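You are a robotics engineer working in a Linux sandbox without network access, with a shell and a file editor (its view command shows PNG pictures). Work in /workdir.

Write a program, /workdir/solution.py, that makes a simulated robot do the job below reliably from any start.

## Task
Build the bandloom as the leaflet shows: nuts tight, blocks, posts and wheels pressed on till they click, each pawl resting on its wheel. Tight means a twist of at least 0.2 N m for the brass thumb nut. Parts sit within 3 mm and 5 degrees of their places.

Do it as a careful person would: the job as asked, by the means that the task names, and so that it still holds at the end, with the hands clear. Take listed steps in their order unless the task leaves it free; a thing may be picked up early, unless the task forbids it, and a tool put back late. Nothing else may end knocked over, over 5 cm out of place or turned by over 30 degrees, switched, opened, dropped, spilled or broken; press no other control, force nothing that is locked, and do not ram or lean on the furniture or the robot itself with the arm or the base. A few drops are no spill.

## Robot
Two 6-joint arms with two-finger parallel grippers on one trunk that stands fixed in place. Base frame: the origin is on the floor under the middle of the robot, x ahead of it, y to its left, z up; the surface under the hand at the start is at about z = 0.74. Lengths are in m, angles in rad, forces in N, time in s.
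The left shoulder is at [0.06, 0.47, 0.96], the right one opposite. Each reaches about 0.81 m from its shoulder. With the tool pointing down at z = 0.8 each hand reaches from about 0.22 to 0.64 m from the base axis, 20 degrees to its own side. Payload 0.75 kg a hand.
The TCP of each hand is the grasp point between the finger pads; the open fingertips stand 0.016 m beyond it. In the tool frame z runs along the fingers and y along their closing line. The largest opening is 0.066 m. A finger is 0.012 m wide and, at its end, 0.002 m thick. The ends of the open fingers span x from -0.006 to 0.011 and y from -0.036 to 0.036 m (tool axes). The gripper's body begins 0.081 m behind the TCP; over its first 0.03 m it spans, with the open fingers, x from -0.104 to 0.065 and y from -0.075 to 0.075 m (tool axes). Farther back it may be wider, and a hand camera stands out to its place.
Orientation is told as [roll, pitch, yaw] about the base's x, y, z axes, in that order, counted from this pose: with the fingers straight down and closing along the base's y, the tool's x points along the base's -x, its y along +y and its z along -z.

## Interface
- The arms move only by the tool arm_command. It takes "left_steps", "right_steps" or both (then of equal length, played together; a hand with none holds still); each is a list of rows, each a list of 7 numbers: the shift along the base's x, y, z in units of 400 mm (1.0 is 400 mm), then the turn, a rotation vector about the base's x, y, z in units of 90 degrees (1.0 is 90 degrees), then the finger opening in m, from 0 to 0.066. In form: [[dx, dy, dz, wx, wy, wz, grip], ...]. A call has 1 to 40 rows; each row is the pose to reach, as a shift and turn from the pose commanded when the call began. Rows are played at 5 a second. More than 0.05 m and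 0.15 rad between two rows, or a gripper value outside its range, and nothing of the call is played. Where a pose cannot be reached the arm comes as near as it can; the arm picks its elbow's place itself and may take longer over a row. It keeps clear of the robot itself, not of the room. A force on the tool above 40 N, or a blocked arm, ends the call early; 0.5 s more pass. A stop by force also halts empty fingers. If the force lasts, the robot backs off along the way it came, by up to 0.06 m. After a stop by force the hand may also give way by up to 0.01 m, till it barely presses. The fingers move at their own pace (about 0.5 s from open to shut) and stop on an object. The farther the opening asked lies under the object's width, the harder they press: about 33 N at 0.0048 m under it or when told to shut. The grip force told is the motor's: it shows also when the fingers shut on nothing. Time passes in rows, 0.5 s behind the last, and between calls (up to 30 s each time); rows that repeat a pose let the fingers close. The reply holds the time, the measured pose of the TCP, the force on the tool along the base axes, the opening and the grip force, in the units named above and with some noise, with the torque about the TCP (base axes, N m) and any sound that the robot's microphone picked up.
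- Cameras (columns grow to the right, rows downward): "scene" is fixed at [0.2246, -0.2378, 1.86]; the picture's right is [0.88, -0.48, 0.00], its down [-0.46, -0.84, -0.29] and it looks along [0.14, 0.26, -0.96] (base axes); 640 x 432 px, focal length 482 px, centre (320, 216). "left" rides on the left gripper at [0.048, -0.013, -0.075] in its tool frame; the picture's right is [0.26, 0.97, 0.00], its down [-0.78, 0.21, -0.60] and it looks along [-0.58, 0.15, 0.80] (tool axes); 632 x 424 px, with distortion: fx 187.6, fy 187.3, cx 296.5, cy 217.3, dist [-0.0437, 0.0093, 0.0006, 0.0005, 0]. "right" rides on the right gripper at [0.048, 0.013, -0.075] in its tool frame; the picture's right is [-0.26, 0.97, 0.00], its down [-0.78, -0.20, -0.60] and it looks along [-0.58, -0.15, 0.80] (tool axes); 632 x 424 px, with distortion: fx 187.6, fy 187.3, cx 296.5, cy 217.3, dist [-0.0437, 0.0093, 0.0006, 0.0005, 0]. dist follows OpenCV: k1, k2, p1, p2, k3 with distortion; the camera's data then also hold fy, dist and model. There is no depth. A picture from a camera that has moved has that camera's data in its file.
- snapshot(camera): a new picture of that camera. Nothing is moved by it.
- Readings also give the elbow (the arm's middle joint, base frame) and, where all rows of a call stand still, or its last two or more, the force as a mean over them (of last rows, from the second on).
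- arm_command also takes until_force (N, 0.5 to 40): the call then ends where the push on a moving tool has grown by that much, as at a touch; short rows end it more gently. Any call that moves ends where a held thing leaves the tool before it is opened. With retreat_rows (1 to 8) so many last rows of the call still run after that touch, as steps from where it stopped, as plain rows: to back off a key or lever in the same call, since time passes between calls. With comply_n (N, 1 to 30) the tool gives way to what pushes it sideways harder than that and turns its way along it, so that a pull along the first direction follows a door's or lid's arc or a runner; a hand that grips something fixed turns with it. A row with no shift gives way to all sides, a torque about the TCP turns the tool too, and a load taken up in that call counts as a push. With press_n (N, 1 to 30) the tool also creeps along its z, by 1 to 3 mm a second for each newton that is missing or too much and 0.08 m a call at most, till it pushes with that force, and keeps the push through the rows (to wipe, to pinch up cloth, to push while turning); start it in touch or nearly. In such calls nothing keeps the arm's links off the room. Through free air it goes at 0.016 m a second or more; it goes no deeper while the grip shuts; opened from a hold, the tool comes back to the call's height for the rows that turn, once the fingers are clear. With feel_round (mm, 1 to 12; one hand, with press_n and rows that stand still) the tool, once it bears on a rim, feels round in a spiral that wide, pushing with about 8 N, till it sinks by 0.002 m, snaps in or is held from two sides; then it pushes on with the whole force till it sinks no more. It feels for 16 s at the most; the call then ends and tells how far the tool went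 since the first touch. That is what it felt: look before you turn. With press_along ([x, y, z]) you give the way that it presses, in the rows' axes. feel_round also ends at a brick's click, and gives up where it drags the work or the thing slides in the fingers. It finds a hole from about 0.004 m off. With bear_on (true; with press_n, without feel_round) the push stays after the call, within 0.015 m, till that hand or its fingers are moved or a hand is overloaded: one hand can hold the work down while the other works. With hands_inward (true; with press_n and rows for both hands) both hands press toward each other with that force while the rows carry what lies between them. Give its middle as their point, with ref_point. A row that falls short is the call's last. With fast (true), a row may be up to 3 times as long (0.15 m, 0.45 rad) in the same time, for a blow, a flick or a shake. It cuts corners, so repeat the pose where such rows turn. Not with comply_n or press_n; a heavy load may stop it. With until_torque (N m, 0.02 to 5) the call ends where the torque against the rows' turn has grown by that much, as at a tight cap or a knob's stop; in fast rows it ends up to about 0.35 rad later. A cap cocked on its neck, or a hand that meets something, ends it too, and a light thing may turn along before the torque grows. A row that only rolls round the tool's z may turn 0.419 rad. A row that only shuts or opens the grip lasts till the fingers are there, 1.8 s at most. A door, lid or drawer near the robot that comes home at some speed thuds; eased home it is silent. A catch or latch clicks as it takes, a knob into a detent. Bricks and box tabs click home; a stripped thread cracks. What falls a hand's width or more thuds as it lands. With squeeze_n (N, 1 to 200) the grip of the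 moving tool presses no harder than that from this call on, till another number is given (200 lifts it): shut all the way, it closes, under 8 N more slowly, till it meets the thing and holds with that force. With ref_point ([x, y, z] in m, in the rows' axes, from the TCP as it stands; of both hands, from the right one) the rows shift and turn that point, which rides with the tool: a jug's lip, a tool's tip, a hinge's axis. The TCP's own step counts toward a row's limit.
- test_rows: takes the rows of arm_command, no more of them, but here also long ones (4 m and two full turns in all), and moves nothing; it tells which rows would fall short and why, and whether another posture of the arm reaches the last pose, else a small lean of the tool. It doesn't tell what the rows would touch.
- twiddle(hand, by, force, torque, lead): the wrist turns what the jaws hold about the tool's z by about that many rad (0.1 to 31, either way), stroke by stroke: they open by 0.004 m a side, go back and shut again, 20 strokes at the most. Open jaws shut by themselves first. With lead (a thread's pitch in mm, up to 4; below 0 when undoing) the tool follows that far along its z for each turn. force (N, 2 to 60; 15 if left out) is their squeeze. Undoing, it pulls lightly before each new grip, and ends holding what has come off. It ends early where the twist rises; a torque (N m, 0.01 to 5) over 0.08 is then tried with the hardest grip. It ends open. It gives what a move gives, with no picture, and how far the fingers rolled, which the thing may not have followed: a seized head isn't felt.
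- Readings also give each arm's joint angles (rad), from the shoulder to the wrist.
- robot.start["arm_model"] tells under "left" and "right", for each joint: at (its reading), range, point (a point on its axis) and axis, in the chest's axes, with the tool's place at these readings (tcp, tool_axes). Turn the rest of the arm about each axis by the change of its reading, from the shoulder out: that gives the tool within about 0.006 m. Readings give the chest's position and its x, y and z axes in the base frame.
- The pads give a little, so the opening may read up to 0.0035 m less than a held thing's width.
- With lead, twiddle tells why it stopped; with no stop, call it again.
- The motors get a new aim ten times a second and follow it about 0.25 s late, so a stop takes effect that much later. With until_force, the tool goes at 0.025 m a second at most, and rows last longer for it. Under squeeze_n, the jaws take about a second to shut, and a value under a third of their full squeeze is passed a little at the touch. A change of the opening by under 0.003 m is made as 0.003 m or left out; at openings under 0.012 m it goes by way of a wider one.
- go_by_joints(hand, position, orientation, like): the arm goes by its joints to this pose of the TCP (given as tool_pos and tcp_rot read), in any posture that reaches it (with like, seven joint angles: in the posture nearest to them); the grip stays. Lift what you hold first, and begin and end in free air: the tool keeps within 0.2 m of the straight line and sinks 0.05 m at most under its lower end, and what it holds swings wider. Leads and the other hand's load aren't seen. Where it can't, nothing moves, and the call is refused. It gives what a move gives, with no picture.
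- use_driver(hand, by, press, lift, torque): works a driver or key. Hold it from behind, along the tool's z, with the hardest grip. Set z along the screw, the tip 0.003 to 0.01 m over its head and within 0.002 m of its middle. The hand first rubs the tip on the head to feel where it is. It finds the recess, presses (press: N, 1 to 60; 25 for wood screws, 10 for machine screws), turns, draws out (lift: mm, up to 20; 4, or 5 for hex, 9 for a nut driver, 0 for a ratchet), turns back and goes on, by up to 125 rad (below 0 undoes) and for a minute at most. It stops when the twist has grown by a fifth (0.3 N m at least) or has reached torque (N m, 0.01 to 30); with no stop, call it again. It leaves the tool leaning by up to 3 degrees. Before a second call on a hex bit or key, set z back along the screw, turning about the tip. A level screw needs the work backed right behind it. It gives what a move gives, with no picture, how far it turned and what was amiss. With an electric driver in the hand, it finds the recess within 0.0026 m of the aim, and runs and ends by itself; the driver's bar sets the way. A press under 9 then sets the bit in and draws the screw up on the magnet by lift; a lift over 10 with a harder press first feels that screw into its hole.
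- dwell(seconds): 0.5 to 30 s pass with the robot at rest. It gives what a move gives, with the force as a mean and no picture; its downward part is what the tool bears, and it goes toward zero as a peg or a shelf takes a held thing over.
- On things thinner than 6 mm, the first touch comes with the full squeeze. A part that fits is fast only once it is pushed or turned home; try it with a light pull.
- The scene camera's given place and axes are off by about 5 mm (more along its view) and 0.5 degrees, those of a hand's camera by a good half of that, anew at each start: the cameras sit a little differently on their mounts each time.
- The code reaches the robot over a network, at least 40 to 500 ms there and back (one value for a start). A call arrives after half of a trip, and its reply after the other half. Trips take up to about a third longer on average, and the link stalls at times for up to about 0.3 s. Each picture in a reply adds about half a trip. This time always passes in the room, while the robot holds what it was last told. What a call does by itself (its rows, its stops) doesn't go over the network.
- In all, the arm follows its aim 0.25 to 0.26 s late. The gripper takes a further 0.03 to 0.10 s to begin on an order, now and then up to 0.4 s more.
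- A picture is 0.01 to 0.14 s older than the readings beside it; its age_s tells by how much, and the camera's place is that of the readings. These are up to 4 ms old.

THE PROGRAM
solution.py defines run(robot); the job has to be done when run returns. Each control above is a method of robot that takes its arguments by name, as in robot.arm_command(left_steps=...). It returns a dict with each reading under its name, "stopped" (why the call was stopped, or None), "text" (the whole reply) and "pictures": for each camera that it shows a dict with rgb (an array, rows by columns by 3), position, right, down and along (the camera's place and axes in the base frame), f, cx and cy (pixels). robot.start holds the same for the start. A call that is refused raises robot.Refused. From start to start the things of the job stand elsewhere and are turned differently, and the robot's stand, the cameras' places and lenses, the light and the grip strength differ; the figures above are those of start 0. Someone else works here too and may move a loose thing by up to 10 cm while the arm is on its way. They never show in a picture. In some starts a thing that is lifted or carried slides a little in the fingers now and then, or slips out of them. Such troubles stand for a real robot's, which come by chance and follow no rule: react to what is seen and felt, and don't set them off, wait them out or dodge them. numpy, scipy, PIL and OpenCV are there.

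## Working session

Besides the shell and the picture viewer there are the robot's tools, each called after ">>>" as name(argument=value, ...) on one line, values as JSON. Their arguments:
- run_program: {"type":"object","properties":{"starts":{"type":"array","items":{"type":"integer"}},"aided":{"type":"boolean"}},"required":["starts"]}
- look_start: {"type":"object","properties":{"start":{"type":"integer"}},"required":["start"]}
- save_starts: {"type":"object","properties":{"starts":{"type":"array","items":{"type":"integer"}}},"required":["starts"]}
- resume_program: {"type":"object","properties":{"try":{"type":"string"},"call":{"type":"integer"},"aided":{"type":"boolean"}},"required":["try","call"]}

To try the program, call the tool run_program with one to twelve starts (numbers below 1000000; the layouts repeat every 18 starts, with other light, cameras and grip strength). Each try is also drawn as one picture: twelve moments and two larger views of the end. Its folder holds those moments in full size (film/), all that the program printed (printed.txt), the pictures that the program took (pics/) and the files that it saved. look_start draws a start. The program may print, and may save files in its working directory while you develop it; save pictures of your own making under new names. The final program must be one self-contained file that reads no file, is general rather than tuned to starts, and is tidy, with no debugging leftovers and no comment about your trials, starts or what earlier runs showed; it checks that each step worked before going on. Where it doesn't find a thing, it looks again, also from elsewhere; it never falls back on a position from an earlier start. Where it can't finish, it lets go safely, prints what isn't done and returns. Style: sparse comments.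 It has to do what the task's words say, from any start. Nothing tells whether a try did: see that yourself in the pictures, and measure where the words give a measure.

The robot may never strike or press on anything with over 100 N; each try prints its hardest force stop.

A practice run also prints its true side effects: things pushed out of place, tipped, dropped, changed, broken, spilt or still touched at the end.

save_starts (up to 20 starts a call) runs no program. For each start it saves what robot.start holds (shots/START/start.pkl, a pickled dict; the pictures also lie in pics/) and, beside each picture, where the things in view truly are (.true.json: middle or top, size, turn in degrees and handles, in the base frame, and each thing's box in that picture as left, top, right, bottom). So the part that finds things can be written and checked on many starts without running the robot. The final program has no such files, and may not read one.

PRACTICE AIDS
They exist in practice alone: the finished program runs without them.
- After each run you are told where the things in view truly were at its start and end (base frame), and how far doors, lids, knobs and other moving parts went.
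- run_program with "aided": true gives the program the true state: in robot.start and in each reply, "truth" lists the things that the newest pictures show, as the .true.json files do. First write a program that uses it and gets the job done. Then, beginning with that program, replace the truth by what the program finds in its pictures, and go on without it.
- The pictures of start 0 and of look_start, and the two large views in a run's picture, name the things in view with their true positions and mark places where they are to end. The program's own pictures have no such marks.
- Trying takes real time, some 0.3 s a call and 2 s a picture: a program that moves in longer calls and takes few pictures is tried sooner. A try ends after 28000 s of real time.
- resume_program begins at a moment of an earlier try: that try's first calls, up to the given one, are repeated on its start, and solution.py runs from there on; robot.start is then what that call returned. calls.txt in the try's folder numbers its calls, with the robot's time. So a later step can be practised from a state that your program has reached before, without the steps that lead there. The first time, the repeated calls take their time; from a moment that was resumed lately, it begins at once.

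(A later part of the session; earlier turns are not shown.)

```bash
cd /workdir && cat src/c_see.py src/d_arm.py
```

```text
# ---------------------------------------------------------------- pictures and edge fitting

def sample(image, uv):
    uv = np.asarray(uv, np.float32)
    flat = uv.reshape(-1, 2)
    flat = np.concatenate([flat, np.zeros((-len(flat) % 256 + 256, 2), np.float32)]).reshape(-1, 256, 2)
    out = cv2.remap(image, flat, None, cv2.INTER_LINEAR, borderMode=cv2.BORDER_REPLICATE)
    return out.reshape((-1,) + image.shape[2:])[:uv.size // 2].reshape(uv.shape[:-1] + image.shape[2:]).astype(np.float32)


def strength(g):
    g = np.maximum(g - 0.8, 0)
    return g / (g + 3.0)


class View:
    """A picture with its camera; T is the camera's pose, x to the right, y down, z along the view."""

    def __init__(self, picture):
        self.rgb = np.asarray(picture['rgb'], np.uint8)
        u, _, v = np.linalg.svd(np.array([picture['right'], picture['down'], picture['along']]).T)
        self.T = self.told = pose(u @ v, picture['position'])
        self.f = np.array([picture['f'], picture.get('fy', picture['f'])])
        self.c = np.array([picture['cx'], picture['cy']]) - 0.5
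        self.dist = np.array(picture.get('dist', np.zeros(5)), float)
        self.size = np.array(self.rgb.shape[1::-1])
        self.covered = np.zeros(self.size[::-1] // 2, bool)
        self.maps, self.arm = {}, None

    def lens(self, X):
        """Pixels of points in the camera's frame."""
        k1, k2, p1, p2 = self.dist[:4].tolist()
        z = np.maximum(X[..., 2], 1e-3)
        x, y = X[..., 0] / z, X[..., 1] / z
        r2 = np.minimum(x * x + y * y, 6)
        k = 1 + r2 * (k1 + k2 * r2)
        return np.stack([x * k + 2 * p1 * x * y + p2 * (r2 + 2 * x * x),
                         y * k + p1 * (r2 + 2 * y * y) + 2 * p2 * x * y], -1) * self.f + self.c

    def project(self, P):
        return self.lens((np.asarray(P) - self.T[:3, 3]) @ self.T[:3, :3])

    def flow(self, P):
        """Pixels of the points, and how they move for a metre along each world axis."""
        uv = self.project(P[..., None, :] + np.eye(4, 3, -1) * 1e-5)
        return uv[..., 0, :], (uv[..., 1:, :] - uv[..., :1, :]) * 1e5

    def cells(self, uv):
        """Flat indices into the half-size maps; whatever is out of the picture falls on their rim."""
        w, h = self.size // 2
        return np.clip(uv[..., 1] * 0.5 + 0.25, 0, h - 1).astype(np.int32) * w + np.clip(uv[..., 0] * 0.5 + 0.25, 0, w - 1).astype(np.int32)

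    def cover(self, solids, grow=2):
        """Marks the (shape, pose) pairs as hiding what is behind them."""
        mask = self.covered.astype(np.uint8)
        for shape, T in solids:
            for hull in shape.hulls:
                P = apply(T, hull)
                P = ((P[:, None] + np.linspace(0, 1, 5)[:, None, None, None] * (P - P[:, None])).reshape(-1, 3) - self.T[:3, 3]) @ self.T[:3, :3]
                P = P[P[:, 2] > 0.3 * np.hypot(P[:, 0], P[:, 1])]
                if len(P) > 2:
                    outline = cv2.convexHull((self.lens(P) / 2).astype(np.int32))
                    cv2.fillConvexPoly(mask, outline, 1)
                    cv2.polylines(mask, [outline], True, 1, 2 * grow)
        self.covered, self.maps = mask > 0, {}

    def open_to(self, P, others=(), covers=True):
        """Which points are in the picture and not behind the hand or the given (shape, pose) pairs."""
        uv = self.project(P)
        ok = ((uv > 3) & (uv < self.size - 4)).all(-1) & ~(self.covered.ravel()[self.cells(uv)] & covers)
        for shape, T in others:
            back, i = inv(T), np.flatnonzero(ok)
            if len(i):
                ok[i] = ~shape.hides(apply(back, P[i]), apply(back, self.T[:3, 3]))
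        return ok

    def edge_map(self, reach):
        """Half-size maps of edge strength within reach, above that of the neighbourhood, for twelve directions."""
        if reach not in self.maps:
            tone = cv2.GaussianBlur(np.sqrt(self.rgb.astype(np.float32) + 12) * 16, (0, 0), 0.7)
            gx, gy = cv2.Sobel(tone, -1, 1, 0, scale=1 / 8), cv2.Sobel(tone, -1, 0, 1, scale=1 / 8)
            a, b, c = (cv2.transform(x, np.full((1, 3), 1 / 3)) for x in (gx * gx, gy * gy, gx * gy))
            level, way = strength(0.6 * np.sqrt(a + b)), (cv2.phase(a - b, 2 * c) * (127.9 / PI)).astype(np.uint8)
            disc = cv2.getStructuringElement(cv2.MORPH_ELLIPSE, (2 * reach + 1,) * 2)
            maps = []
            for i in range(12):
                x = level * cv2.LUT(way, np.exp(5 * np.cos(np.arange(256) * PI / 128 - i * PI / 6) - 5).astype(np.float32))
                x = cv2.GaussianBlur(cv2.resize(cv2.dilate(x, disc), self.size // 2, interpolation=cv2.INTER_AREA), (0, 0), 0.3 * reach + 0.1)
                x = (x - 0.7 * cv2.blur(x, (4 * reach + 7,) * 2)) * ~self.covered
                x[[0, -1]], x[:, [0, -1]] = 0, 0
                maps.append((127 * x).astype(np.int8).ravel())
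            self.maps[reach] = np.array(maps)
        return self.maps[reach]


def facing(shape, eye):
    """Which edge samples are outlines or creases seen from the eyes, given in the shape's frame."""
    a, b = (eye.astype(np.float32) @ N.T.astype(np.float32) - (shape.P * N).sum(1).astype(np.float32) for N in (shape.N1, shape.N2))
    return a * b < 0, (np.minimum(a, b) > 0.002) & ~shape.smooth


def edge_scores(view, shape, poses, shifts, reach, count=40):
    """For each pose and each shift of it: the mean edge strength along the shape's edges."""
    maps, (w, h) = view.edge_map(reach), view.size // 2
    shifts, scores = np.c_[shifts, np.ones(len(shifts))].T.astype(np.float32), []
    for part in np.array_split(poses, len(poses) * max(count * shifts.shape[1], 4 * len(shape.P)) // 400000 + 1):
        if not len(part):
            continue
        outline, crease = facing(shape, apply(inv(part), view.T[:3, 3]))
        total = np.cumsum((outline + np.float32(0.5) * crease) * (shape.length * shape.exposed).astype(np.float32), axis=1)
        i = np.array([np.searchsorted(t, (np.arange(count) + 0.5) / count * t[-1]) for t in total])
        R = np.swapaxes(part[:, :3, :3], 1, 2)
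        uv, flow = view.flow(shape.P[i] @ R + part[:, None, :3, 3])
        t = ((shape.T[i] @ R)[..., None, :] @ flow)[..., 0, :]
        bins = np.round(np.arctan2(t[..., 0], -t[..., 1]) * 12 / PI).astype(np.int32) % 12
        motion = (np.concatenate([flow, uv[..., None, :] + 0.5], -2) / 2).reshape(-1, 4, 2).astype(np.float32)
        u, v = (np.clip(motion[..., k] @ shifts, 0, n - 1).astype(np.int32) for k, n in enumerate((int(w), int(h))))
        v *= int(w)
        v += u
        v += bins.reshape(-1, 1) * maps.shape[1]
        scores.append(maps.take(v).reshape(len(part), count, -1).sum(1, dtype=np.int32))
    return np.concatenate(scores) / np.float32(127 * count)


class Edges:
    """The edge samples of one shape that one view can show."""

    def __init__(self, view, shape, T, others=(), covers=True, spacing=2.5):
        self.view = view
        eye = apply(inv(T), view.T[:3, 3])
        outline, crease = facing(shape, eye)
        i = np.flatnonzero((outline | crease) & shape.exposed)
        P = apply(T, shape.P[i])
        span = np.linalg.norm(view.project(P + shape.T[i] @ T[:3, :3].T * shape.length[i, None]) - view.project(P), axis=1)
        keep = np.diff(np.floor(np.r_[0, np.cumsum(np.minimum(span, spacing))] / spacing)) > 0
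        i, P = i[keep], P[keep]
        ok = view.open_to(P, others, covers)
        ok[ok] = ~shape.hides(shape.P[i[ok]], eye)
        i = i[ok]
        self.outline, self.line, self.P, self.T = outline[i], shape.line[i], shape.P[i], shape.T[i]

    def __len__(self):
        return len(self.P)

    def place(self, T):
        """World points, their pixels, the edge normals there, and the motion along them for a metre along each world axis."""
        P = apply(T, self.P)
        uv, flow = self.view.flow(P)
        t = unit(((self.T @ T[:3, :3].T)[:, None] @ flow)[:, 0])
        n = np.stack([-t[:, 1], t[:, 0]], 1)
        return P, uv, n, (flow @ n[..., None])[..., 0]

    def contrast(self, uv, n, offsets):
        """Steepness of the picture across each sample at evenly spaced offsets, and its brightness there."""
        step = offsets[1] - offsets[0]
        k = max(1, int(round(0.75 / step)))
        grid = uv[:, None] + n[:, None] * (offsets[0] + step * np.arange(-k, len(offsets) + k))[:, None]
        along = np.stack([n[:, 1], -n[:, 0]], 1)[:, None] * 0.8
        tone = (sample(self.view.rgb, grid + along) + sample(self.view.rgb, grid - along)) / 2
        joined = ((self.line[1:] == self.line[:-1]) & (abs(np.diff(uv, axis=0)).max(1) < 14))[:, None, None].astype(np.float32)
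        total, count = tone.copy(), np.ones((len(tone), 1, 1), np.float32)
        total[1:] += tone[:-1] * joined
        total[:-1] += tone[1:] * joined
        count[1:] += joined
        count[:-1] += joined
        total /= count
        g = (total[:, 2 * k:] - total[:, :-2 * k]) / (2 * k * step)
        return np.sqrt((g * g).mean(2)), total[:, k:-k].mean(2)

    def match(self, uv, n, sigma):
        """For each sample: the offset of the picture's edge along the normal, the trust in it, and how well it fits."""
        step = 0.5 if sigma < 2.1 else 1.0 if sigma < 5 else 2.0
        k = int(np.ceil((2.2 * sigma + 1) / step))
        s = np.arange(-k, k + 1) * step
        g, tone = self.contrast(uv, n, s)
        a, b, c = g[:, :-2], g[:, 1:-1], g[:, 2:]
        at = s[1:-1] + step * np.clip(0.5 * (c - a) / np.maximum(2 * b - a - c, 1e-6), -0.5, 0.5)
        w = (b >= a) * (b > c) * strength(8 * b / np.sqrt(tone[:, 1:-1] + 12)) * np.exp(-0.5 * (at / sigma) ** 2)
        total = w.sum(1)
        return (w * at).sum(1) / (total + 1e-9), total / (total + 0.25), w.max(1)


class Thing:
    def __init__(self, kind, T):
        self.kind, self.shape, self.T = kind, kind.shape, T
        self.in_hand, self.lost, self.fit, self.merit = False, False, 1.0, 1.0

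    @property
    def centre(self):
        return apply(self.T, self.kind.centre)

    @property
    def solid(self):
        return self.shape, self.T


def in_front(view, thing, things):
    """The solids that may hide a part of the thing."""
    others = [t for t in things if t is not thing and t.kind is not SHEET]
    rays = np.array([apply(t.T, t.shape.middle) for t in [thing] + others]) - view.T[:3, 3]
    far, radii = np.linalg.norm(rays, axis=1), np.array([t.shape.radius for t in [thing] + others])
    cone = np.arcsin(np.minimum(radii / far, 1)) + PI * (radii > far)
    near = (angle(rays, rays[0]) < cone + cone[0]) & (far - radii < far[0] + radii[0])
    return [t.solid for t, close in zip(others, near[1:]) if close]


def spread(*sizes):
    """The covariance of independent motions, each given as (shift, turn) or as six numbers."""
    return np.diag(np.concatenate([np.repeat(s, 6 // len(s)) for s in sizes]) ** 2 + 1e-14)


def adjust(pairs, groups, prior, sigmas, scenery=(), offset=0.0):
    """Moves each group of views and things as one body until the edges of the (view, thing) pairs fit.

    prior is the covariance of the groups' motions, offset how far they have moved already.
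    Returns that motion, its covariance, and each pair's count of samples and mean fit.
    """
    trust, x = np.linalg.inv(prior), np.zeros(6 * len(groups)) + offset
    for k, sigma in enumerate(sigmas):
        if k % 3 == 0:
            edges = [Edges(v, t.shape, t.T, in_front(v, t, scenery), not t.in_hand) for v, t in pairs]
        origins = [getattr(g[0], 'centre', g[0].T[:3, 3]) for g in groups]
        H, b, fits = trust.copy(), -trust @ x, np.zeros((len(pairs), 2))
        for (view, thing), e, fit in zip(pairs, edges, fits):
            if len(e) < 3:
                continue
            P, uv, n, G = e.place(thing.T)
            r, w, good = e.match(uv, n, sigma)
            fit[:] = len(e), np.average(good, weights=1 + e.outline)
            signs = [(i, (thing in g) - (view in g)) for i, g in enumerate(groups) if (thing in g) != (view in g)]
            if signs:
                J = np.concatenate([s * np.c_[G, np.cross(P - origins[i], G)] for i, s in signs], 1)
                cols = np.concatenate([6 * i + np.arange(6) for i, _ in signs])
                shared = np.bincount(e.line, w)[e.line] * (0.02 + (G * G).sum(1) * 0.00012 ** 2)
                w = w * (0.6 + 0.4 * e.outline) / (0.25 * sigma ** 2 + shared)
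                H[np.ix_(cols, cols)] += (J.T * w) @ J
                b[cols] += J.T @ (w * r)
        step = np.linalg.solve(H, b) * (1.25 if k < len(sigmas) - 1 else 1)
        x += step
        for g, origin, s in zip(groups, origins, step.reshape(-1, 6)):
            motion = nudged(pose(p=origin), s) @ pose(p=-origin)
            for member in g:
                member.T = motion @ member.T
    return x, np.linalg.inv(H), fits


# ---------------------------------------------------------------- arms

LOW = np.array([-2.2, -1.7, 0.55, -2.3, 0.25, -3.0])
HIGH = np.array([2.2, 1.15, 2.8, 2.3, 2.1, 3.0])
SOFTNESS = np.array([2.7, 2.65, 2.75, 7.0, 7.5, 20.0]) * 1e-3
DOWN = np.diag([-1.0, 1.0, -1.0])
ELBOW, FORE, HAND = np.array([0.06, 0, 0.3]), 0.3, 0.2

# What is calibrated: joint offsets, the arm's foot, the camera's mount, and flex under weight.
SPREAD = np.array([25, 12, 8, 50, 28, 45, 3, 3, 3, 6, 8, 4, 0.6, 0.6, 0.6, 1.5, 2, 1.5, 0, 1, 2.5, 2, 2, 0]) * 1e-3 + 1e-7


def links(q):
    """Poses of the upper arm, the forearm, the wrist and the tool, seen from the shoulder."""
    upper = turn(EZ, q[..., 0]) @ turn(EY, q[..., 1])
    fore = upper @ pose(p=ELBOW) @ turn(EY, q[..., 2])
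    wrist = fore @ shift(z=FORE) @ turn(EZ, q[..., 3])
    return upper, fore, wrist, wrist @ turn(EY, q[..., 4]) @ turn(EZ, q[..., 5]) @ shift(z=HAND)


def jacobian(q):
    upper, fore, wrist, tool = (T[..., :3, :] for T in links(q))
    axes = np.stack([upper[..., 1] * 0 + EZ, upper[..., 1], fore[..., 1], fore[..., 2], wrist[..., 1], tool[..., 2]], -2)
    points = np.stack([T[..., 3] for T in (upper, upper, fore, wrist, wrist, wrist)], -2)
    return np.swapaxes(np.concatenate([np.cross(axes, tool[..., None, :, 3] - points), axes], -1), -1, -2)


def weight_torques(q, load=0.0):
    a, b = q[..., 1], q[..., 1] + q[..., 2]
    c4, s4, c5, s5 = np.cos(q[..., 3]), np.sin(q[..., 3]), np.cos(q[..., 4]), np.sin(q[..., 4])
    hand = 0.7 + 2 * load
    elbow = (3.7 + 3 * load) * np.sin(b) + hand * (np.sin(b) * c5 + np.cos(b) * s5 * c4)
    shoulder = elbow + (21.2 + 10 * load) * (0.06 * np.cos(a) + 0.3 * np.sin(a))
    return np.stack([0 * a, shoulder, elbow, -hand * np.sin(b) * s5 * s4, hand * (np.sin(b) * c5 * c4 + np.cos(b) * s5), 0 * a], -1)


def joints_for(T):
    """The joint angles for tool poses seen from the shoulder; out of reach, the elbow is straight."""
    w = T[..., :3, 3] - HAND * T[..., :3, 2]
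    upper, lean = norm(ELBOW), np.arctan2(ELBOW[0], ELBOW[2])
    bend = np.arccos(np.clip(((w * w).sum(-1) - upper ** 2 - FORE ** 2) / (2 * upper * FORE), -1, 1))
    q1 = np.arctan2(w[..., 1], w[..., 0])
    q2 = np.arctan2(np.hypot(w[..., 0], w[..., 1]), w[..., 2]) - np.arctan2(FORE * np.sin(bend), upper + FORE * np.cos(bend)) - lean
    c1, s1, c, s = (f(a)[..., None] for a in (q1, q2 + bend + lean) for f in (np.cos, np.sin))
    out = c1 * T[..., 0, :3] + s1 * T[..., 1, :3]
    x, y, z = c * out - s * T[..., 2, :3], c1 * T[..., 1, :3] - s1 * T[..., 0, :3], s * out + c * T[..., 2, :3]
    return np.stack([q1, q2, bend + lean, np.arctan2(y[..., 2], x[..., 2]), np.arccos(np.clip(z[..., 2], -1, 1)),
                     np.arctan2(z[..., 1], -z[..., 0])], -1)


def slack(q):
    """How far the joints are from their nearest limit."""
    return np.minimum(q - LOW, HIGH - q).min(-1)


class Arm:
    """One arm. q holds its joint readings, aim the joint angles that it is told to keep."""

    def __init__(self, robot, side):
        self.robot, self.side, self.sign = robot, side, 1 if side == 'left' else -1
        self.senses = np.array([-self.sign, 1, 1, -self.sign, 1, -self.sign])
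        model = robot.start['arm_model'][side]
        self.shoulder = np.array(robot.start['chest position']) + model['point'][1]
        self.errors, self.usual = np.zeros((2, len(SPREAD)))
        self.grip, self.bias = WIDEST, np.eye(4)
        self.held, self.hold, self.width, self.load = None, None, 0.0, 0.0
        self.edges, self.adrift, self.heard = np.zeros((2, 6)), 0.0, []
        self.read(robot.start)
        self.lens = View(robot.start['pictures'][side])
        self.mount = inv(links(self.q)[3]) @ moved(self.lens.T, -self.shoulder)
        self.aim = self.q + self.lead(self.q, 0)

    def read(self, reply):
        key = self.side + '_'
        q = np.delete(reply[key + 'joint angles'], 2) * self.senses
        told = pose(Rotation.from_euler('xyz', reply[key + 'tcp_rot']).as_matrix() @ DOWN, reply[key + 'tool_pos'] - self.shoulder)
        weights = np.r_[[8.0] * 3, [1.0] * 3]
        A, b = np.r_[jacobian(q) * weights[:, None], np.eye(6)], np.r_[diff(told, links(q)[3]) * weights, np.zeros(6)]
        self.q = q + np.linalg.lstsq(A, b, rcond=None)[0]
        self.gap, self.squeeze = reply[key + 'finger_gap'], reply[key + 'grasp_force']
        self.force, self.torque = np.array(reply[key + 'contact_force']), np.array(reply[key + 'ft_torque'])
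        self.stopped = reply['stopped']
        self.heard += re.findall('snap|click|pop', ' '.join(re.findall('heard:(.*)', reply['text'])))

    @property
    def snapped(self):
        return bool(self.heard) and self.heard[-1] != 'pop'

    def foot(self, errors):
        return self.bias @ pose(expm(errors[9:12]), self.shoulder + errors[6:9])

    def frames(self, q, errors=None):
        e = self.errors if errors is None else errors
        return [self.foot(e) @ T for T in links(q + e[:6] + e[18:] * weight_torques(q, self.load))]

    def tool(self, q=None):
        return self.frames(self.q if q is None else q)[3]

    def solids(self, q=None):
        upper, fore, _, tool = self.frames(self.q if q is None else q)
        held = [(self.held.shape, tool @ self.hold)] if self.held else []
        return held + hand_solids(tool, self.gap) + [(FOREARM, fore), (UPPER_ARM, upper)]

    def eye(self, errors=None):
        """The camera's pose in the tool's frame."""
        return nudged(self.mount, (self.errors if errors is None else errors)[12:18])

    def camera(self, q, errors=None):
        return self.frames(q, errors)[3] @ self.eye(errors)

    def joints(self, T):
        q = joints_for(inv(self.foot(self.errors)) @ T) - self.errors[:6]
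        return q - self.errors[18:] * weight_torques(q, self.load)

    def lead(self, q, way):
        """How far the aim has to lie from q against weight, and against friction when the joints move that way."""
        torque = weight_torques(q, self.load)
        friction = (np.array([5.2, 2.0, 7.3, 2.6, 1.4, 3.8]) + np.array([0, 1.35, 0, 0, 0, 0]) * abs(torque)) * 1e-3
        return -SOFTNESS * torque + way * friction + (self.edges[0] * (1 - way) + self.edges[1] * (1 + way)) / 2

    def pushing(self, q, force):
        """The aim with which the tool pushes so hard at q."""
        give = SOFTNESS * (jacobian(q)[:3].T @ force)
        return q + self.lead(q, np.clip(give / 0.003, -1, 1)) + give

    def play(self, aims, grip=None, widest_turn=0.142, **how):
        """Sends the arm along the aims, one row each."""
        self.grip = self.grip if grip is None else float(np.clip(grip, 0, WIDEST))
        T = links(np.array([self.aim, *aims]))[3]
        steps = np.linalg.norm(diff(T[1:], T[:-1]).reshape(-1, 2, 3), axis=2) / (0.047, widest_turn)
        aims = np.concatenate([np.linspace(a, b, int(n) + 2)[1:] for a, b, n in zip([self.aim, *aims], aims, steps.max(1))])
        for i in range(0, len(aims), 40):
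            part = aims[i:i + 40]
            rows = diff(links(part)[3], links(self.aim)[3]) / np.r_[[0.4] * 3, [PI / 2] * 3]
            reply = self.robot.arm_command(**{self.side + '_steps': np.c_[rows, np.full(len(rows), self.grip)].tolist()}, **how)
            self.read(reply)
            self.aim = part[-1]
            log('play', self.side, self.aim, self.q, reply)  #dbg
            if self.stopped:
                self.aim, self.adrift = self.q + self.lead(self.q, 0), 1.0
                return False
        return True

    def go_by_joints(self, q):
        """Also makes the aim known again after the robot has changed it by itself."""
        aim = q + self.lead(q, 0)
        T = links(aim)[3]
        try:
            self.read(self.robot.go_by_joints(
                hand=self.side, position=(T[:3, 3] + self.shoulder).tolist(), like=np.insert(aim * self.senses, 2, 0).tolist(),
                orientation=Rotation.from_matrix(T[:3, :3] @ DOWN).as_euler('xyz').tolist()))
        except self.robot.Refused:
            return self.glide([q])
        self.aim, self.adrift = aim, 0.0
        return True

    def glide(self, path, speed=0.04, rest=True, push=np.zeros(3), **how):
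        """Follows joint waypoints, at most `speed` a row, and stops with friction made good; push is a force to end with."""
        q, aims, way = self.q, [], np.zeros(6)
        for goal, speed in zip(path, np.broadcast_to(speed, len(path))):
            probe = links(q + np.linspace(0, 1, 9)[:, None] * (goal - q))[3]
            step = diff(probe[1:], probe[:-1]) * 8
            n = max(np.linalg.norm(step[:, :3], axis=1).max() / speed, np.linalg.norm(step[:, 3:], axis=1).max() / min(0.12, 8 * speed))
            way = np.clip((goal - q) / 0.0006, -1, 1)
            qs = q + np.linspace(0, 1, int(n) + 2)[1:, None] * (goal - q)
            aims += list(qs + self.lead(qs, way))
            aims.append(aims[-1])
            q = goal
        if push.any():
            aims += list(np.linspace(aims[-1], self.pushing(q, push), int(norm(push) / 4) + 2)[1:])
        aims += [aims[-1]] * (1 + push.any())
        if rest:
            aims += list(np.linspace(aims[-1], q + self.lead(q, 0), int(norm(push) / 15) + 2)[1:])
        self.way = way
        log('glide', self.side, self.q, q, way, aims[-1], push, self.load)  #dbg
        return self.play(aims, **how)

    def settle(self, goal, tolerance=0.0008, tries=3):
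        """Creeps to joint angles in free air, learning the joints' friction on the way."""
        for _ in range(tries):
            miss = diff(links(goal)[3], links(self.q)[3])
            if norm(miss[:3]) < tolerance and norm(miss[3:]) < 12 * tolerance:
                return True
            self.glide([goal], 0.004)
            self.learn(goal)
        return False

    def learn(self, goal):
        short = np.clip(goal - self.q, -0.01, 0.01)
        self.aim, self.adrift = self.aim - 0.7 * self.adrift * short, 0.5 * self.adrift
        self.edges = np.clip(self.edges + 0.2 * short * np.clip([0.2 - self.way, 0.2 + self.way], 0.2, 1) * abs(self.way), -0.006, 0.006)

    def steer(self, miss):
        """Shifts all later aims against a miss of the tool, as far as it exceeds the usual scatter."""
        step = unit(miss) * np.clip(0.7 * (norm(miss) - 0.0007), 0, 0.002)
        self.aim = self.aim + np.linalg.solve(jacobian(self.q), np.r_[step, 0, 0, 0])
        self.adrift = max(self.adrift, min(1.0, 300 * norm(step)))

    def roll(self, to):
        """Turns the last joint alone."""
        rolls = np.linspace(self.aim[5], to, int(abs(to - self.aim[5]) / 0.38) + 2)
        return self.play([np.r_[self.aim[:5], x] for x in np.r_[rolls[1:], to]], widest_turn=0.41)

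    def sweep(self, path, force, **how):
        """Follows close joint waypoints, one a row, with a steady push."""
        way = np.clip(np.gradient(path, axis=0) / 0.0002, -1, 1)
        aims = path + self.lead(path, way) + SOFTNESS * (force @ jacobian(path)[:, :3])
        return self.play([*aims[1:], aims[-1]], **how)

    def feel(self, way, force=8):
        """Lets the robot feel round for a hole."""
        self.read(self.robot.arm_command(**{self.side + '_steps': [[0] * 6 + [self.grip]] * 2}, press_n=force, press_along=way.tolist(), feel_round=4))
        self.aim, self.adrift = self.pushing(self.q, way * (0 if self.stopped else force)), 1.0
        self.stopped = self.stopped if 'left the tool' in str(self.stopped) else None

    def set_grip(self, gap, **how):
        return self.play([self.aim] * 3, gap, **how)

    def snapshot(self):
        view = View(self.robot.snapshot(camera=self.side)['pictures'][self.side])
        view.arm, view.gap = self, self.gap
        view.q = self.q = joints_for(moved(view.T, -self.shoulder) @ inv(self.mount))
        return self.locate(view)

    def locate(self, view):
        view.T, view.covered = self.camera(view.q), np.zeros_like(view.covered)
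        view.cover([(RAIL, self.tool(view.q))] + hand_solids(self.tool(view.q), view.gap)[1:])
        return view
```

```bash
cd /workdir && cat src/e_calibrate.py src/f_find.py src/g_room.py
```

```text
# ---------------------------------------------------------------- calibration

WOBBLE, FLAT = (0.0006, 0.0025), (0.02, 0.02, 0.0002, 0.0005, 0.0005, 0.05)


def tones(rgb):
    """Redness against blue and against green, and brightness."""
    r, g, b = np.moveaxis(np.log(rgb + np.float32(8)), -1, 0)
    return np.stack([r - b, r - g, (r + g + b) / 3], -1)


def find_slab(scene, kind, level, middle, reach, yaws, inward, slide=0.0):
    """The flat rectangular thing near `middle` whose tones step by `inward` across its rim."""
    tone, (a, b, _) = cv2.blur(tones(scene.rgb) @ np.float32(inward), (3, 3)), kind.shape.hi - kind.shape.middle
    s = np.linspace(-0.95, 0.95, 14)[:, None]
    normal = np.repeat([EX, -EX, EY, -EY], len(s), 0)
    rim = kind.shape.middle + normal * (a, b, 0) + np.concatenate([s * b * EY] * 2 + [s * a * EX] * 2)
    best = np.r_[middle, np.mean(yaws)]
    for span, step, width in ((np.r_[reach, np.ptp(yaws) / 2], (0.012, 0.012, 0.04), 0.012), ((0.012, 0.012, 0.04), (0.002, 0.002, 0.006), 0.004)):
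        options = best + grid(*[np.arange(-r, r + d / 2, d) for r, d in zip(span, step)])
        T = kind.resting(kind.ups[0], options[:, 2], options[:, :2], level).astype(np.float32)
        inner, outer = (scene.project(apply(T, np.float32(rim + normal * d))) for d in (-width, width))
        score = (np.tanh(sample(tone, inner) - sample(tone, outer)) * ~scene.covered.ravel()[scene.cells(inner)]).mean(1)
        best = options[np.argmax(score)]
    poses = kind.resting(kind.ups[0], best[2], best[:2], level) @ pose(p=grid([0], np.arange(-slide, slide + 0.005, 0.01), [0]))
    shifts = grid(*[np.arange(-0.004, 0.0041, 0.002)] * 2, [0])
    i, j = best_of(edge_scores(scene, kind.shape, poses, shifts, 1, 400))
    thing = Thing(kind, moved(poses[i], shifts[j]))
    adjust([(scene, thing)], [[thing]], spread((0.005, 0.005, 0, 0, 0, 0.02)), (2, 1.5, 1))
    return thing


def fit_mount(arm, views):
    """Finds how the camera sits on the hand from the fingers in its pictures."""
    copies, pairs, score = [copy.copy(v) for v in views if v.gap > 0.06][:4], [], 0
    places, shifts = grid(*[np.arange(-0.009, 0.01, 0.003)] * 3), grid(*[(-0.001, 0, 0.001)] * 3)
    for v in copies:
        v.T, v.covered, v.maps = arm.mount, np.zeros_like(v.covered), {}
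        for shape, T in hand_solids(np.eye(4), v.gap)[1:]:
            pairs.append((v, Thing(LIMBS[shape], T)))
            score += edge_scores(v, shape, moved(T, places), shifts, 3, 60)
    i, j = best_of(score)
    for v in copies:
        v.T = moved(arm.mount, -places[i] - shifts[j])
    adjust(pairs, [copies], spread((0.003, 0.004)), (5, 4, 3, 3, 2, 2, 1.5, 1.5, 1))
    arm.errors[12:18] = arm.usual[12:18] = diff(copies[0].T, arm.mount)


def sensitivity(arm, views):
    """How the views' poses change with each of the arm's errors."""
    q = np.array([v.q for v in views])
    T = arm.camera(q)
    return np.stack([diff(arm.camera(q, arm.errors + d), T).ravel() * 1e4 for d in np.eye(len(SPREAD)) * 1e-4], 1)


def align_roughly(arm, views, scene, mat, base):
    """Fits the arm's errors so that its pictures, laid out on the table, are like the scene camera's."""
    cell, shape = 0.006, (72, 176)
    ground = apply(mat.T, (grid(*map(np.arange, shape), [0]) - (35.5, 87.5, 0)) * cell)
    ground[:, 2] = level_at([mat, base], ground)
    model, known = tones(sample(scene.rgb, scene.project(ground))), scene.open_to(ground)
    loose = SPREAD + 0.015 * np.isin(np.arange(len(SPREAD)), (6, 7, 11))
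    for blur in (4, 4, 4, 3, 3, 3, 2, 2, 2, 1.4, 1.4, 1, 1, 1):
        H, b = np.diag(loose ** -2), (arm.usual - arm.errors) / loose ** 2
        for v, J in zip(views, sensitivity(arm, views).reshape(len(views), 6, -1)):
            v.T = arm.camera(v.q)
            ray = ground - v.T[:3, 3]
            seen = (known & v.open_to(ground) & (unit(ray) @ v.T[:3, 2] > 0.35)) * unit(ray)[:, 2] ** 2
            layers = np.c_[tones(sample(v.rgb, v.project(ground))), model, np.ones(len(ground))] * seen[:, None]
            layers = cv2.GaussianBlur(layers.reshape(shape + (7,)).astype(np.float32), (0, 0), blur)
            layers = layers[..., :6] / (layers[..., 6:] + 1e-6)
            layers -= np.average(layers.reshape(-1, 6), 0, seen + 1e-9)
            layers *= np.tile((1, 1, 0.6), 2) / np.sqrt(np.average(layers.reshape(-1, 6) ** 2, 0, seen + 1e-9) + 1e-4)
            i = np.flatnonzero(seen)[::3]
            slope = np.stack(np.gradient(layers[..., :3] + layers[..., 3:], 2 * cell, axis=(0, 1)), -1).reshape(-1, 3, 2)[i] @ mat.T[:3, :2].T
            slope[..., 2] = -(slope * ray[i, None]).sum(-1) / ray[i, 2:]
            A = np.concatenate([slope, np.cross(ray[i, None], slope)], -1).reshape(-1, 6)
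            r = (layers[..., :3] - layers[..., 3:]).reshape(-1, 3)[i]
            w = np.repeat(seen[i] / (0.15 + (r * r).sum(1)), 3) * 0.3 / blur ** 2
            H += J.T @ (A.T * w) @ A @ J
            b += J.T @ A.T @ (w * r.ravel())
        arm.errors += 1.3 * np.linalg.solve(H, b)
    for v in views:
        v.T = arm.camera(v.q)


def calibrate(arms, views, scene, marks, scenery, sigmas):
    """Fits the arms' errors, the views and the things in `marks` to one another."""
    owned = [[v for v in views if v.arm is arm] for arm in arms]
    models = [sensitivity(arm, own) for arm, own in zip(arms, owned)]
    priors = [(J * SPREAD ** 2) @ J.T + spread(*[WOBBLE] * len(own)) for J, own in zip(models, owned)]
    offsets = [np.concatenate([diff(v.T, arm.camera(v.q)) for v in own]) + J @ (arm.errors - arm.usual)
               for arm, own, J in zip(arms, owned, models)]
    prior = block_diag(*priors, spread((0.006, 0.01), *[FLAT if t.kind in (SHEET, PLATE, BASE) else (0.004, 0.05) for t in marks]))
    offset = np.concatenate(offsets + [diff(scene.T, scene.told), np.zeros(6 * len(marks))])
    views = sum(owned, []) + [scene]
    pairs = [(v, t) for v in views for t in marks if t.kind in (SHEET, PLATE, BASE) or norm(t.centre - v.T[:3, 3]) < 0.15 + 2 * t.shape.radius or v is scene]
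    x, _, fits = adjust(pairs, [[member] for member in views + marks], prior, sigmas, scenery, offset)
    for arm, J, C, part in zip(arms, models, priors, np.split(x, np.cumsum([len(J) for J in models]))):
        arm.errors = arm.usual + SPREAD ** 2 * (J.T @ np.linalg.solve(C, part))
    return fits


# ---------------------------------------------------------------- finding parts

CELL, LAYER = 0.003, 0.007


def level_at(things, xy):
    """The height of the table, the mat or the base at these places."""
    xy = np.asarray(xy)[..., :2]
    z = np.full(xy.shape[:-1], TABLE)
    for t in things:
        if t.kind in (SHEET, PLATE, BASE):
            p = (xy - t.T[:2, 3]) @ t.T[:2, :2]
            z = np.where(((p > t.shape.lo[:2]) & (p < t.shape.hi[:2])).all(-1), np.maximum(t.T[2, 3], z), z)
    return z


def overlap(a, b):
    """How deep two things reach into one another."""
    if norm(apply(a.T, a.shape.middle) - apply(b.T, b.shape.middle)) > a.shape.radius + b.shape.radius:
        return -1.0
    a, b = sorted((a, b), key=lambda t: t.shape.radius)
    P = np.r_[a.shape.skin(0.004), [h.mean(0) for h in a.shape.hulls]]
    return -b.shape.distance(apply(inv(b.T) @ a.T, P)).min()


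def best_views(views, thing, things, count):
    """The views that show the thing largest and clearest, with weights."""
    P = thing.shape.skin(thing.shape.radius / 2)
    P = apply(thing.T, P[::len(P) // 12 + 1] * 0.7 + thing.kind.centre * 0.3)
    rays = [P - v.T[:3, 3] for v in views]
    worth = np.array([np.minimum(v.f[0] / np.linalg.norm(ray, axis=1), 1300) * (unit(ray) @ v.T[:3, 2] > 0.4) * (0.5 - unit(ray)[:, 2]) * v.open_to(P)
                      for v, ray in zip(views, rays)])
    order = np.argsort(-worth.mean(1))[:2 * count]
    worth = np.array([worth[i] * views[i].open_to(P, in_front(views[i], thing, things)) for i in order])
    worth = worth.mean(1) * (worth > 0).mean(1)
    keep = [i for i in np.argsort(-worth)[:count] if worth[i] > 0]
    return [views[order[i]] for i in keep], worth[keep] / (worth[keep].sum() + 1e-9)


@functools.cache
def attitudes(kind, leaning, spacing):
    """Poses in which the kind lies on the level 0 with its centre over the origin: firmly, or in any way."""
    ups = list(kind.ups if leaning else kind.ups[:max(kind.stands, 1)])
    for tilt in (0.33, 0.66) if leaning else ():
        for up, a in itertools.product(kind.ups, np.arange(0, 2 * PI, 0.35 / tilt)):
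            u = swing(EZ, up) @ expm([tilt * np.cos(a), tilt * np.sin(a), 0]) @ EZ
            if (kind.same[:, :3, :3] @ u @ np.transpose(ups)).max() < np.cos(0.25):
                ups.append(u)
    poses = []
    for u in ups:
        span = 2 * PI / np.sum(kind.same[:, :3, :3] @ u @ u > 0.9999)
        yaws = np.linspace(0, span, int(span * kind.shape.radius / spacing) + 1 if span > 1 else 1, endpoint=False)
        poses.append(kind.resting(u, yaws, np.zeros((len(yaws), 2)), 0.0))
    return np.concatenate(poses)


def rate(thing, views, things):
    """Notes how well the pictures bear out the thing's edges, from 0 to 1."""
    total, count = 0.0, 0.0
    for v in views:
        e = Edges(v, thing.shape, thing.T, in_front(v, thing, things), not thing.in_hand)
        if len(e) > 2:
            good = e.match(*e.place(thing.T)[1:3], 1.3)[2]
            total, count = total + good @ (1 + e.outline) / 2, count + np.sum(1 + e.outline) / 2
    thing.fit = total / (count + 8)
    return thing.fit


def refine(thing, views, things, sigmas=(3, 2.5, 2, 2, 1.5, 1.2)):
    adjust([(v, thing) for v in views], [[thing]], spread((0.004, min(0.2, 0.008 / thing.shape.radius))), sigmas, things)
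    rate(thing, views, things)
    return thing


def alike(kind, A, B, tolerance):
    return abs(apply(kind.nearest(A, B), kind.shape.corners) - apply(B, kind.shape.corners)).max() < tolerance


def seek(kind, poses, shifts, views, things, tries=4):
    """The best fitting thing among these poses, all near one place, and shifts of them."""
    views, weights = best_views(views, Thing(kind, poses[0]), things, 5)
    if not views:
        return None
    scores = sum(w * edge_scores(v, kind.shape, poses, shifts, 2, 40 + int(250 * kind.shape.radius)) for v, w in zip(views, weights))
    tried, found = [], []
    for i in np.argsort(-scores.max(1))[:40]:
        T = moved(poses[i], shifts[np.argmax(scores[i])])
        if len(found) < tries and not any(alike(kind, T, U, 0.006) for U in tried):
            found.append(refine(Thing(kind, T), views, things))
            tried += [T, found[-1].T]
    return max(found, key=lambda t: t.fit)


def box_of(reach, step, heights=(0,)):
    across = np.arange(-reach, reach + step / 2, step)
    return grid(across, across, heights)


def rested(kind, T, things):
    """The pose near T in which the thing lies lowest on the table, the mat and the base."""
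    centre, P = apply(T, kind.centre), apply(T, kind.shape.skin(kind.shape.radius / 8))
    P = P[P[:, 2] < P[:, 2].min() + 0.02]
    A = np.c_[np.ones(len(P)), (P - centre)[:, 1], (centre - P)[:, 0]]
    rise, a, b = linprog((1, 0, 0), -A, P[:, 2] - level_at(things, P), bounds=[(None, None)] + [(-0.3, 0.3)] * 2).x
    return nudged(pose(p=centre), np.array([0, 0, rise, a, b, 0])) @ pose(p=-centre) @ T


def grey_of(view, things):
    """The mat's tones in this view, or as its camera last saw them."""
    mat, eye = things[0], view.arm or view
    P = apply(mat.T, grid(np.arange(-8, 9), np.arange(-21, 22), [0]) * 0.02)
    P = P[view.open_to(P, [t.solid for t in things[1:]]) & (unit(P - view.T[:3, 3]) @ view.T[:3, 2] > 0.4)]
    if len(P) > 20:
        eye.grey = np.median(tones(sample(view.rgb, view.project(P))), 0)
    return getattr(eye, 'grey', np.array([0, 0, 4.7]))


def colours(tone):
    """Two maps from tones that are relative to the mat's: red less yellow, and black."""
    warmth, green, light = np.moveaxis(tone, -1, 0)
    rose = green - 0.36 * warmth
    red = np.minimum(rose / 0.09 + 2.8 * (warmth - 0.45).clip(0), (warmth + 0.5 * light - 0.17) / 0.28)
    yellow = np.minimum(-rose / 0.09 - 0.35, (warmth - 0.33) / 0.22)
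    return np.dstack([red.clip(0, 1) - yellow.clip(0, 1), (-light - warmth.clip(0)).clip(-1, 1)])


class Relief:
    """What the views agree on at each height over a part of the table: level edges (two layers), redness and darkness."""

    def __init__(self, views, things, lo, hi, top=0.09):
        self.lo, self.things = np.array(lo), things
        self.size = X, Y = (np.ceil((hi - self.lo) / (4 * CELL)) * 4).astype(int)
        ground = np.float32(grid(np.arange(X), np.arange(Y), [0]) * CELL + np.r_[lo, 0]).reshape(X, Y, 3)
        level = np.float32(level_at(things, ground))
        ground = cv2.resize(ground, (Y // 4, X // 4), interpolation=cv2.INTER_AREA)
        sums = np.zeros((int(top / LAYER) + 1, 5, X, Y), np.float32)
        for v in views:
            picture = cv2.GaussianBlur(v.rgb.astype(np.float32), (0, 0), 0.8)
            hues, picture = colours(tones(picture) - grey_of(v, things)), np.sqrt(picture + 12) * 16
            for k, layer in enumerate(sums):
                ground[..., 2] = MAT + k * LAYER
                ray, (uv, flow) = ground - v.T[:3, 3], v.flow(ground.astype(float))
                far = np.linalg.norm(ray, axis=-1)
                w = v.open_to(ground.reshape(-1, 3)).reshape(far.shape) * (ray @ v.T[:3, 2] > 0.4 * far)
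                w = w * np.minimum(v.f[0] / far, 900) * (ray[..., 2] / far) ** 2
                uv, flow, w = (cv2.resize(np.float32(x), (Y, X)) for x in (uv, flow[..., 2, :], w))
                uv += flow * (level - np.float32(MAT))[..., None]
                seen, hue = (cv2.remap(np.float32(x), uv, None, cv2.INTER_LINEAR) for x in (picture, hues))
                gx, gy = cv2.Sobel(seen, -1, 0, 1, scale=1 / 8), cv2.Sobel(seen, -1, 1, 0, scale=1 / 8)
                a, b, c = (cv2.transform(x, np.full((1, 3), 1 / 3)) for x in (gx * gx, gy * gy, gx * gy))
                s = w * strength(0.6 * np.sqrt(a + b)) / (a + b + 1e-6)
                layer += [(b - a) * s, -2 * c * s, w * hue[..., 0], w * hue[..., 1], w]
        self.maps = sums[:, :4] / (sums[:, 4:] + 100)
        for layer in self.maps:
            layer[:2] = [cv2.GaussianBlur(x, (0, 0), 0.6) - cv2.blur(x, (13, 13)) for x in layer[:2]]
        for t in things:
            self.erase(t)

    def cells(self, P):
        return np.round(np.c_[P[:, :2] - self.lo, P[:, 2] - level_at(self.things, P)] / (CELL, CELL, LAYER)).astype(int)

    def erase(self, thing):
        """Takes a known thing's edges and colour out of the maps."""
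        c = (self.cells(apply(thing.T, thing.shape.P))[:, None] + grid(*[(-1, 0, 1)] * 3)).reshape(-1, 3)
        x, y, z = c[((c >= 0) & (c < np.r_[self.size, len(self.maps)])).all(1)].T
        self.maps[z, :2, x, y] *= 0.2
        if thing.kind in KINDS + [LEAFLET]:
            mask = np.zeros(self.size, np.uint8)
            for hull in thing.shape.hulls:
                cv2.fillConvexPoly(mask, cv2.convexHull(np.int32(self.cells(apply(thing.T, hull))[:, 1::-1])), 1)
            self.maps[:max(z, default=0) + 2, 0 if thing.kind is LEAFLET else 2:] *= 1 - cv2.dilate(mask, np.ones((3, 3)))

    def taps(self, kind, T, tint=1):
        """Where the maps should show the kind at the pose T: rows of x, y, height, map and weight."""
        s, (colour, weight, _) = kind.shape, LOOKS[kind]
        P, t = apply(T, s.P), s.T @ T[:3, :3].T
        total = np.cumsum(s.length * s.exposed * (abs(t[:, 2]) < 0.4) * np.where(np.maximum(s.N1 @ T[2, :3], s.N2 @ T[2, :3]) > 0.3, 1, 0.3))
        n = 24 + int(300 * s.radius)
        i = np.searchsorted(total, (np.arange(n) + 0.5) / n * total[-1])
        rows = [np.c_[P[i], np.full(n, k), w / n] for k, w in enumerate((t[i, 0] ** 2 - t[i, 1] ** 2, 2 * t[i, 0] * t[i, 1]))]
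        Q = apply(T, s.skin(min(0.004, s.radius / 6)))
        Q = Q[np.argsort(-Q[:, 2])]
        spot, first = np.unique(np.round(Q[:, :2] / CELL), axis=0, return_index=True)
        around = (spot[:, None] + 2 * np.array([(1, 0), (-1, 0), (0, 1), (0, -1)])).reshape(-1, 2)
        around = around[~np.isin(around @ (1000, 1), spot @ (1000, 1))]
        for R, w in ((Q[first] * (1, 1, 0.8), tint * weight), (np.c_[around * CELL, np.full(len(around), 0.005)], -0.5 * tint * weight)):
            R = R[np.linspace(0, len(R) - 1, n).astype(int)]
            rows.append(np.c_[R, np.full(n, colour), np.full(n, w / n)])
        return np.concatenate(rows)

    def support(self, thing):
        """How well the maps bear the thing out."""
        origin = thing.centre * (1, 1, 0) + level_at(self.things, thing.centre) * EZ
        rows = self.taps(thing.kind, moved(thing.T, -origin))
        x, y, z = np.round((rows[:, :3] + np.r_[origin[:2] - self.lo, 0]) / (CELL, CELL, LAYER)).astype(int).clip(0, np.r_[self.size, len(self.maps)] - 1).T
        return self.maps[z, rows[:, 3].astype(int), x, y] @ rows[:, 4]

    def places(self, kind, count, tint=1):
        """The poses of firm rest at which the maps show the kind best."""
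        poses, (X, Y), n = attitudes(kind, False, 0.007), self.size, int(1.3 * kind.shape.radius / CELL) + 4
        maps = np.pad(self.maps, ((0, 0), (0, 0), (n, n), (n, n)))
        best, which = np.full((X, Y), -1, np.float32), np.zeros((X, Y), int)
        for k, T in enumerate(poses):
            score, rows = np.zeros((X, Y), np.float32), self.taps(kind, T, tint)
            for (x, y, z, m), w in zip(np.round(rows[:, :4] / (CELL, CELL, LAYER, 1)).astype(int), rows[:, 4]):
                score = cv2.scaleAdd(maps[min(z, len(maps) - 1), m, n + x:n + x + X, n + y:n + y + Y], w, score)
            which[score > best], best = k, np.maximum(best, score)
        for _ in range(count):
            i, j = best_of(best)
            xy = self.lo + CELL * np.array([i, j])
            yield moved(poses[which[i, j]], np.r_[xy, level_at(self.things, xy)]), best[i, j]
            best[max(i - 4, 0):i + 5, max(j - 4, 0):j + 5] = -1


def variants(kind, T, things, leaning):
    """Poses and shifts to try for a thing that lies about at T."""
    centre = apply(T, kind.centre)
    if kind.shape.radius < 0.06:
        poses = moved(attitudes(kind, leaning, 0.005), centre * (1, 1, 0) + level_at(things, centre) * EZ)
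        return poses, box_of(0.007, 0.0035, (-0.006, 0, 0.005, 0.01) if leaning else (-0.005, 0, 0.005))
    middle = pose(p=apply(T, kind.shape.middle))
    turns = turn(EZ, grid((0, PI) if len(kind.same) == 1 else (0,), (0, -0.025, 0.025)).sum(1))
    poses = [rested(kind, U, things) for U in middle @ turns @ inv(middle) @ T]
    rolls = expm(np.multiply.outer((0, -0.07, 0.07) + (-0.15, 0.15) * leaning, T[:3, 0]))
    poses = np.concatenate([pose(rolls @ U[:3, :3], U[:3, 3]) for U in poses])
    return poses, grid(np.arange(-3, 4) * 0.004, np.arange(-4, 5) * 0.003, (-0.004, 0, 0.004)) @ turn(EZ, heading(T[:3, 0]))[:3, :3].T


def strain(thing, things):
    """How far the thing floats, or reaches into others."""
    P = apply(thing.T, thing.shape.skin(max(0.004, thing.shape.radius / 12)))
    return abs(max([(level_at(things, P) - P[:, 2]).max()] + [overlap(thing, t) for t in things if t is not thing and t.kind is not SHEET]))


def find(kinds, views, things, lo, hi, doubt=0.3):
    """Adds to the things those of these kinds that they lack, as far as the views show them between two corners."""
    def lacking(kind):
        return kind.count - sum(t.kind is kind for t in things)

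    def judge(thing):
        clash = max(overlap(thing, t) for t in things if t.kind in KINDS) > 0.0035
        thing.merit = thing.fit + relief.support(thing) - 30 * max(strain(thing, things) - 0.0025, 0) - clash - LOOKS[thing.kind][2]
        log('option', thing.kind.name, thing.T, thing.fit, relief.support(thing), thing.merit)  #dbg
        return thing

    def accept(least):
        while options and max(t.merit for t in options) > least:
            thing = max(options, key=lambda t: t.merit)
            options.remove(thing)
            if lacking(thing.kind) > 0 and judge(thing).merit > least:
                things.append(thing)
                relief.erase(thing)

    relief, tried = Relief(views, things, lo, hi), set()
    options = [seek(kind, things[0].T[None] @ T, box_of(0.003, 0.003), views, things, 1) for kind in kinds for T in HOLDERS.get(kind, ())
               if lacking(kind) > 0 and ((lo < (things[0].T @ T)[:2, 3]) & (hi > (things[0].T @ T)[:2, 3])).all()]
    options = [judge(t) for t in options if t]
    accept(0)
    for leaning, extra, tint, least in ((False, 2, 1, 0.1), (True, 2, 1, 0), (True, 5, 1, -0.1), (True, 5, 0.15, -0.3))[:2 + 2 * (doubt > 0)]:
        for group in ((HEDDLE, BEAM, BRACE, PLAIN, EARED), (WHEEL, NUT, BOBBIN), (POST, BLOCK, PAWL)):
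            for kind in (k for k in group if k in kinds and lacking(k) > 0):
                for T, _ in relief.places(kind, lacking(kind) + extra * (1 + kind.round), tint):
                    key = (kind, leaning) + tuple(T.round(4).ravel())
                    thing = key not in tried and seek(kind, *variants(kind, T, things, leaning), views, things, 2 + leaning)
                    tried.add(key)
                    options += [judge(thing)] if thing else []
            accept(max(least, -doubt))


# ---------------------------------------------------------------- room to move

TRUNK = Shape().block((0.0, 175), (-600, 600), (TABLE / MM, 830)).done()


@functools.cache
def tiles(shape):
    """The shape's surface points sorted into small patches: where each begins, its middle and its radius."""
    P = shape.skin(0.003 if shape.radius < 0.17 else 0.006 if shape.radius < 0.21 else 0.02).astype(np.float32)
    which = np.unique(np.floor(P / max(0.03, shape.radius / 5)), axis=0, return_inverse=True)[1].ravel()
    P, first = P[np.argsort(which)], np.cumsum(np.r_[0, np.bincount(which)])
    lo, hi = np.minimum.reduceat(P, first[:-1]), np.maximum.reduceat(P, first[:-1])
    return P, first, (lo + hi) / 2, np.linalg.norm(hi - lo, axis=1) / 2


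class Room:
    """The table, the things on it and any other solids, as obstacles; nothing is to go below the floor."""

    def __init__(self, things, solids=(), floor=TABLE):
        self.things, self.floor, self.patches = things, floor, []
        solids = [t.solid for t in things if t.kind is not SHEET] + list(solids) + [(TRUNK, np.eye(4))]
        for shape, T in solids:
            P, first = apply(np.float32(T), tiles(shape)[0]), tiles(shape)[1].tolist()
            self.patches += [P[i:j] for i, j in zip(first, first[1:])]
        self.middles = np.concatenate([apply(T, tiles(shape)[2]) for shape, T in solids])
        self.radii = np.concatenate([tiles(shape)[3] for shape, _ in solids])

    def clearance(self, solids, cap=0.02, ground=True):
        """The least distance of the (shape, pose) pairs from the obstacles, if it is under the cap."""
        for shape, T in solids:
            P = apply(T, shape.corners)
            if ground and P[:, 2].min() < self.floor + 0.03 + cap:
                cap = min(cap, (P[:, 2] - level_at(self.things, P).clip(self.floor)).min())
            M = (self.middles - T[:3, 3]) @ T[:3, :3]
            near = np.flatnonzero(np.maximum(shape.lo - M, M - shape.hi).max(1) < self.radii + cap)
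            near = near[shape.distance(M[near]) < self.radii[near] + cap] if len(near) > 4 else near
            if len(near) and cap > 0:
                cap = min(cap, float(shape.distance((np.concatenate([self.patches[i] for i in near]) - T[:3, 3]) @ T[:3, :3]).min()))
        return cap


def lowest(solids):
    return min(apply(T, shape.corners)[:, 2].min() for shape, T in solids)


def raised(arm, q, height):
    """Joint angles near q with the hand and what it holds at least so high."""
    T = arm.tool(q)
    rise = max(0.0, height - lowest(arm.solids(q)))
    inward = unit((arm.shoulder - T[:3, 3]) * (1, 1, 0))
    options = arm.joints(moved(T, rise * EZ + np.arange(12)[:, None] * 0.01 * inward))
    options = options[(slack(options) > 0) & (abs(options - q).max(1) < 1.2)]
    return options[0] if len(options) else q - 2.2 * rise * np.eye(6)[1]


def route(arm, goal, room):
    """Joint waypoints to the goal that keep clear of the room and carry nothing beyond the table's edge, or None."""
    def length(a, b):
        return abs(b - a) @ (0.6, 0.6, 0.5, 0.15, 0.25, 0.15)

    def clear(a, b):
        for s in np.random.default_rng(0).permutation(np.linspace(0, 1, int(length(a, b) / 0.02) + 2)):
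            q = a + s * (b - a)
            solids, here = arm.solids(q), arm.tool(q)[:3, 3]
            need = min([margin] + [c + 0.25 * norm(here - p) for c, p in ends])
            if room.clearance(solids[:-1], need) < need or (arm.held and here[0] < edge):
                return False
        return True

    def shortened(path):
        if len(path) < 3:
            return path
        i = next((i for i in range(len(path) - 1, 1, -1) if clear(path[0], path[i])), 1)
        return path[:1] + shortened(path[i:])

    ends = [(room.clearance(arm.solids(q)[:-1]), arm.tool(q)[:3, 3]) for q in (arm.q, goal)]
    if ends[1][0] < 0 or slack(goal) < 0:
        return None
    ends = [(min(c, 0.7 * c) - 0.001, p) for c, p in ends]
    edge = min([room.things[0].T[0, 3] - 0.19] + [p[0] - 0.04 for _, p in ends])
    for margin, height in itertools.product((0.015, 0.01), (0, 0.8, 0.84, 0.88, 0.92)):
        a, b = (raised(arm, q, height) for q in (arm.q, goal))
        path = [arm.q, a] + [raised(arm, a + (b - a) * s, height) for s in (0.33, 0.67) if height] + [b, goal]
        if all(map(clear, path, path[1:])):
            return shortened(path)[1:]
    rng, trees = np.random.default_rng(1), ([[arm.q]], [[goal]])
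    for attempt in range(1200):
        own, far = trees[attempt % 2], trees[1 - attempt % 2]
        path = own[int(len(own) * rng.random() ** 0.5)]
        T = arm.tool(path[-1])
        step = rng.normal(0, (0.03, 0.03, 0.02, 0.1, 0.1, 0.1)) + np.r_[rng.exponential(0.025) * EZ - rng.exponential(0.025) * T[:3, 2], 0, 0, 0]
        q = arm.joints(nudged(T, step * rng.random())) if rng.random() < 0.6 else path[-1] + (far[0][0] - path[-1]) * rng.exponential(0.25, 6)
        if slack(q) > 0 and length(q, path[-1]) < 0.6 and clear(path[-1], q):
            own.append(path + [q])
            link = min(far, key=lambda other: length(other[-1], q))
            if clear(q, link[-1]):
                return shortened((own[-1] + link[::-1])[::1 - 2 * (attempt % 2)])[1:]
    return None
```

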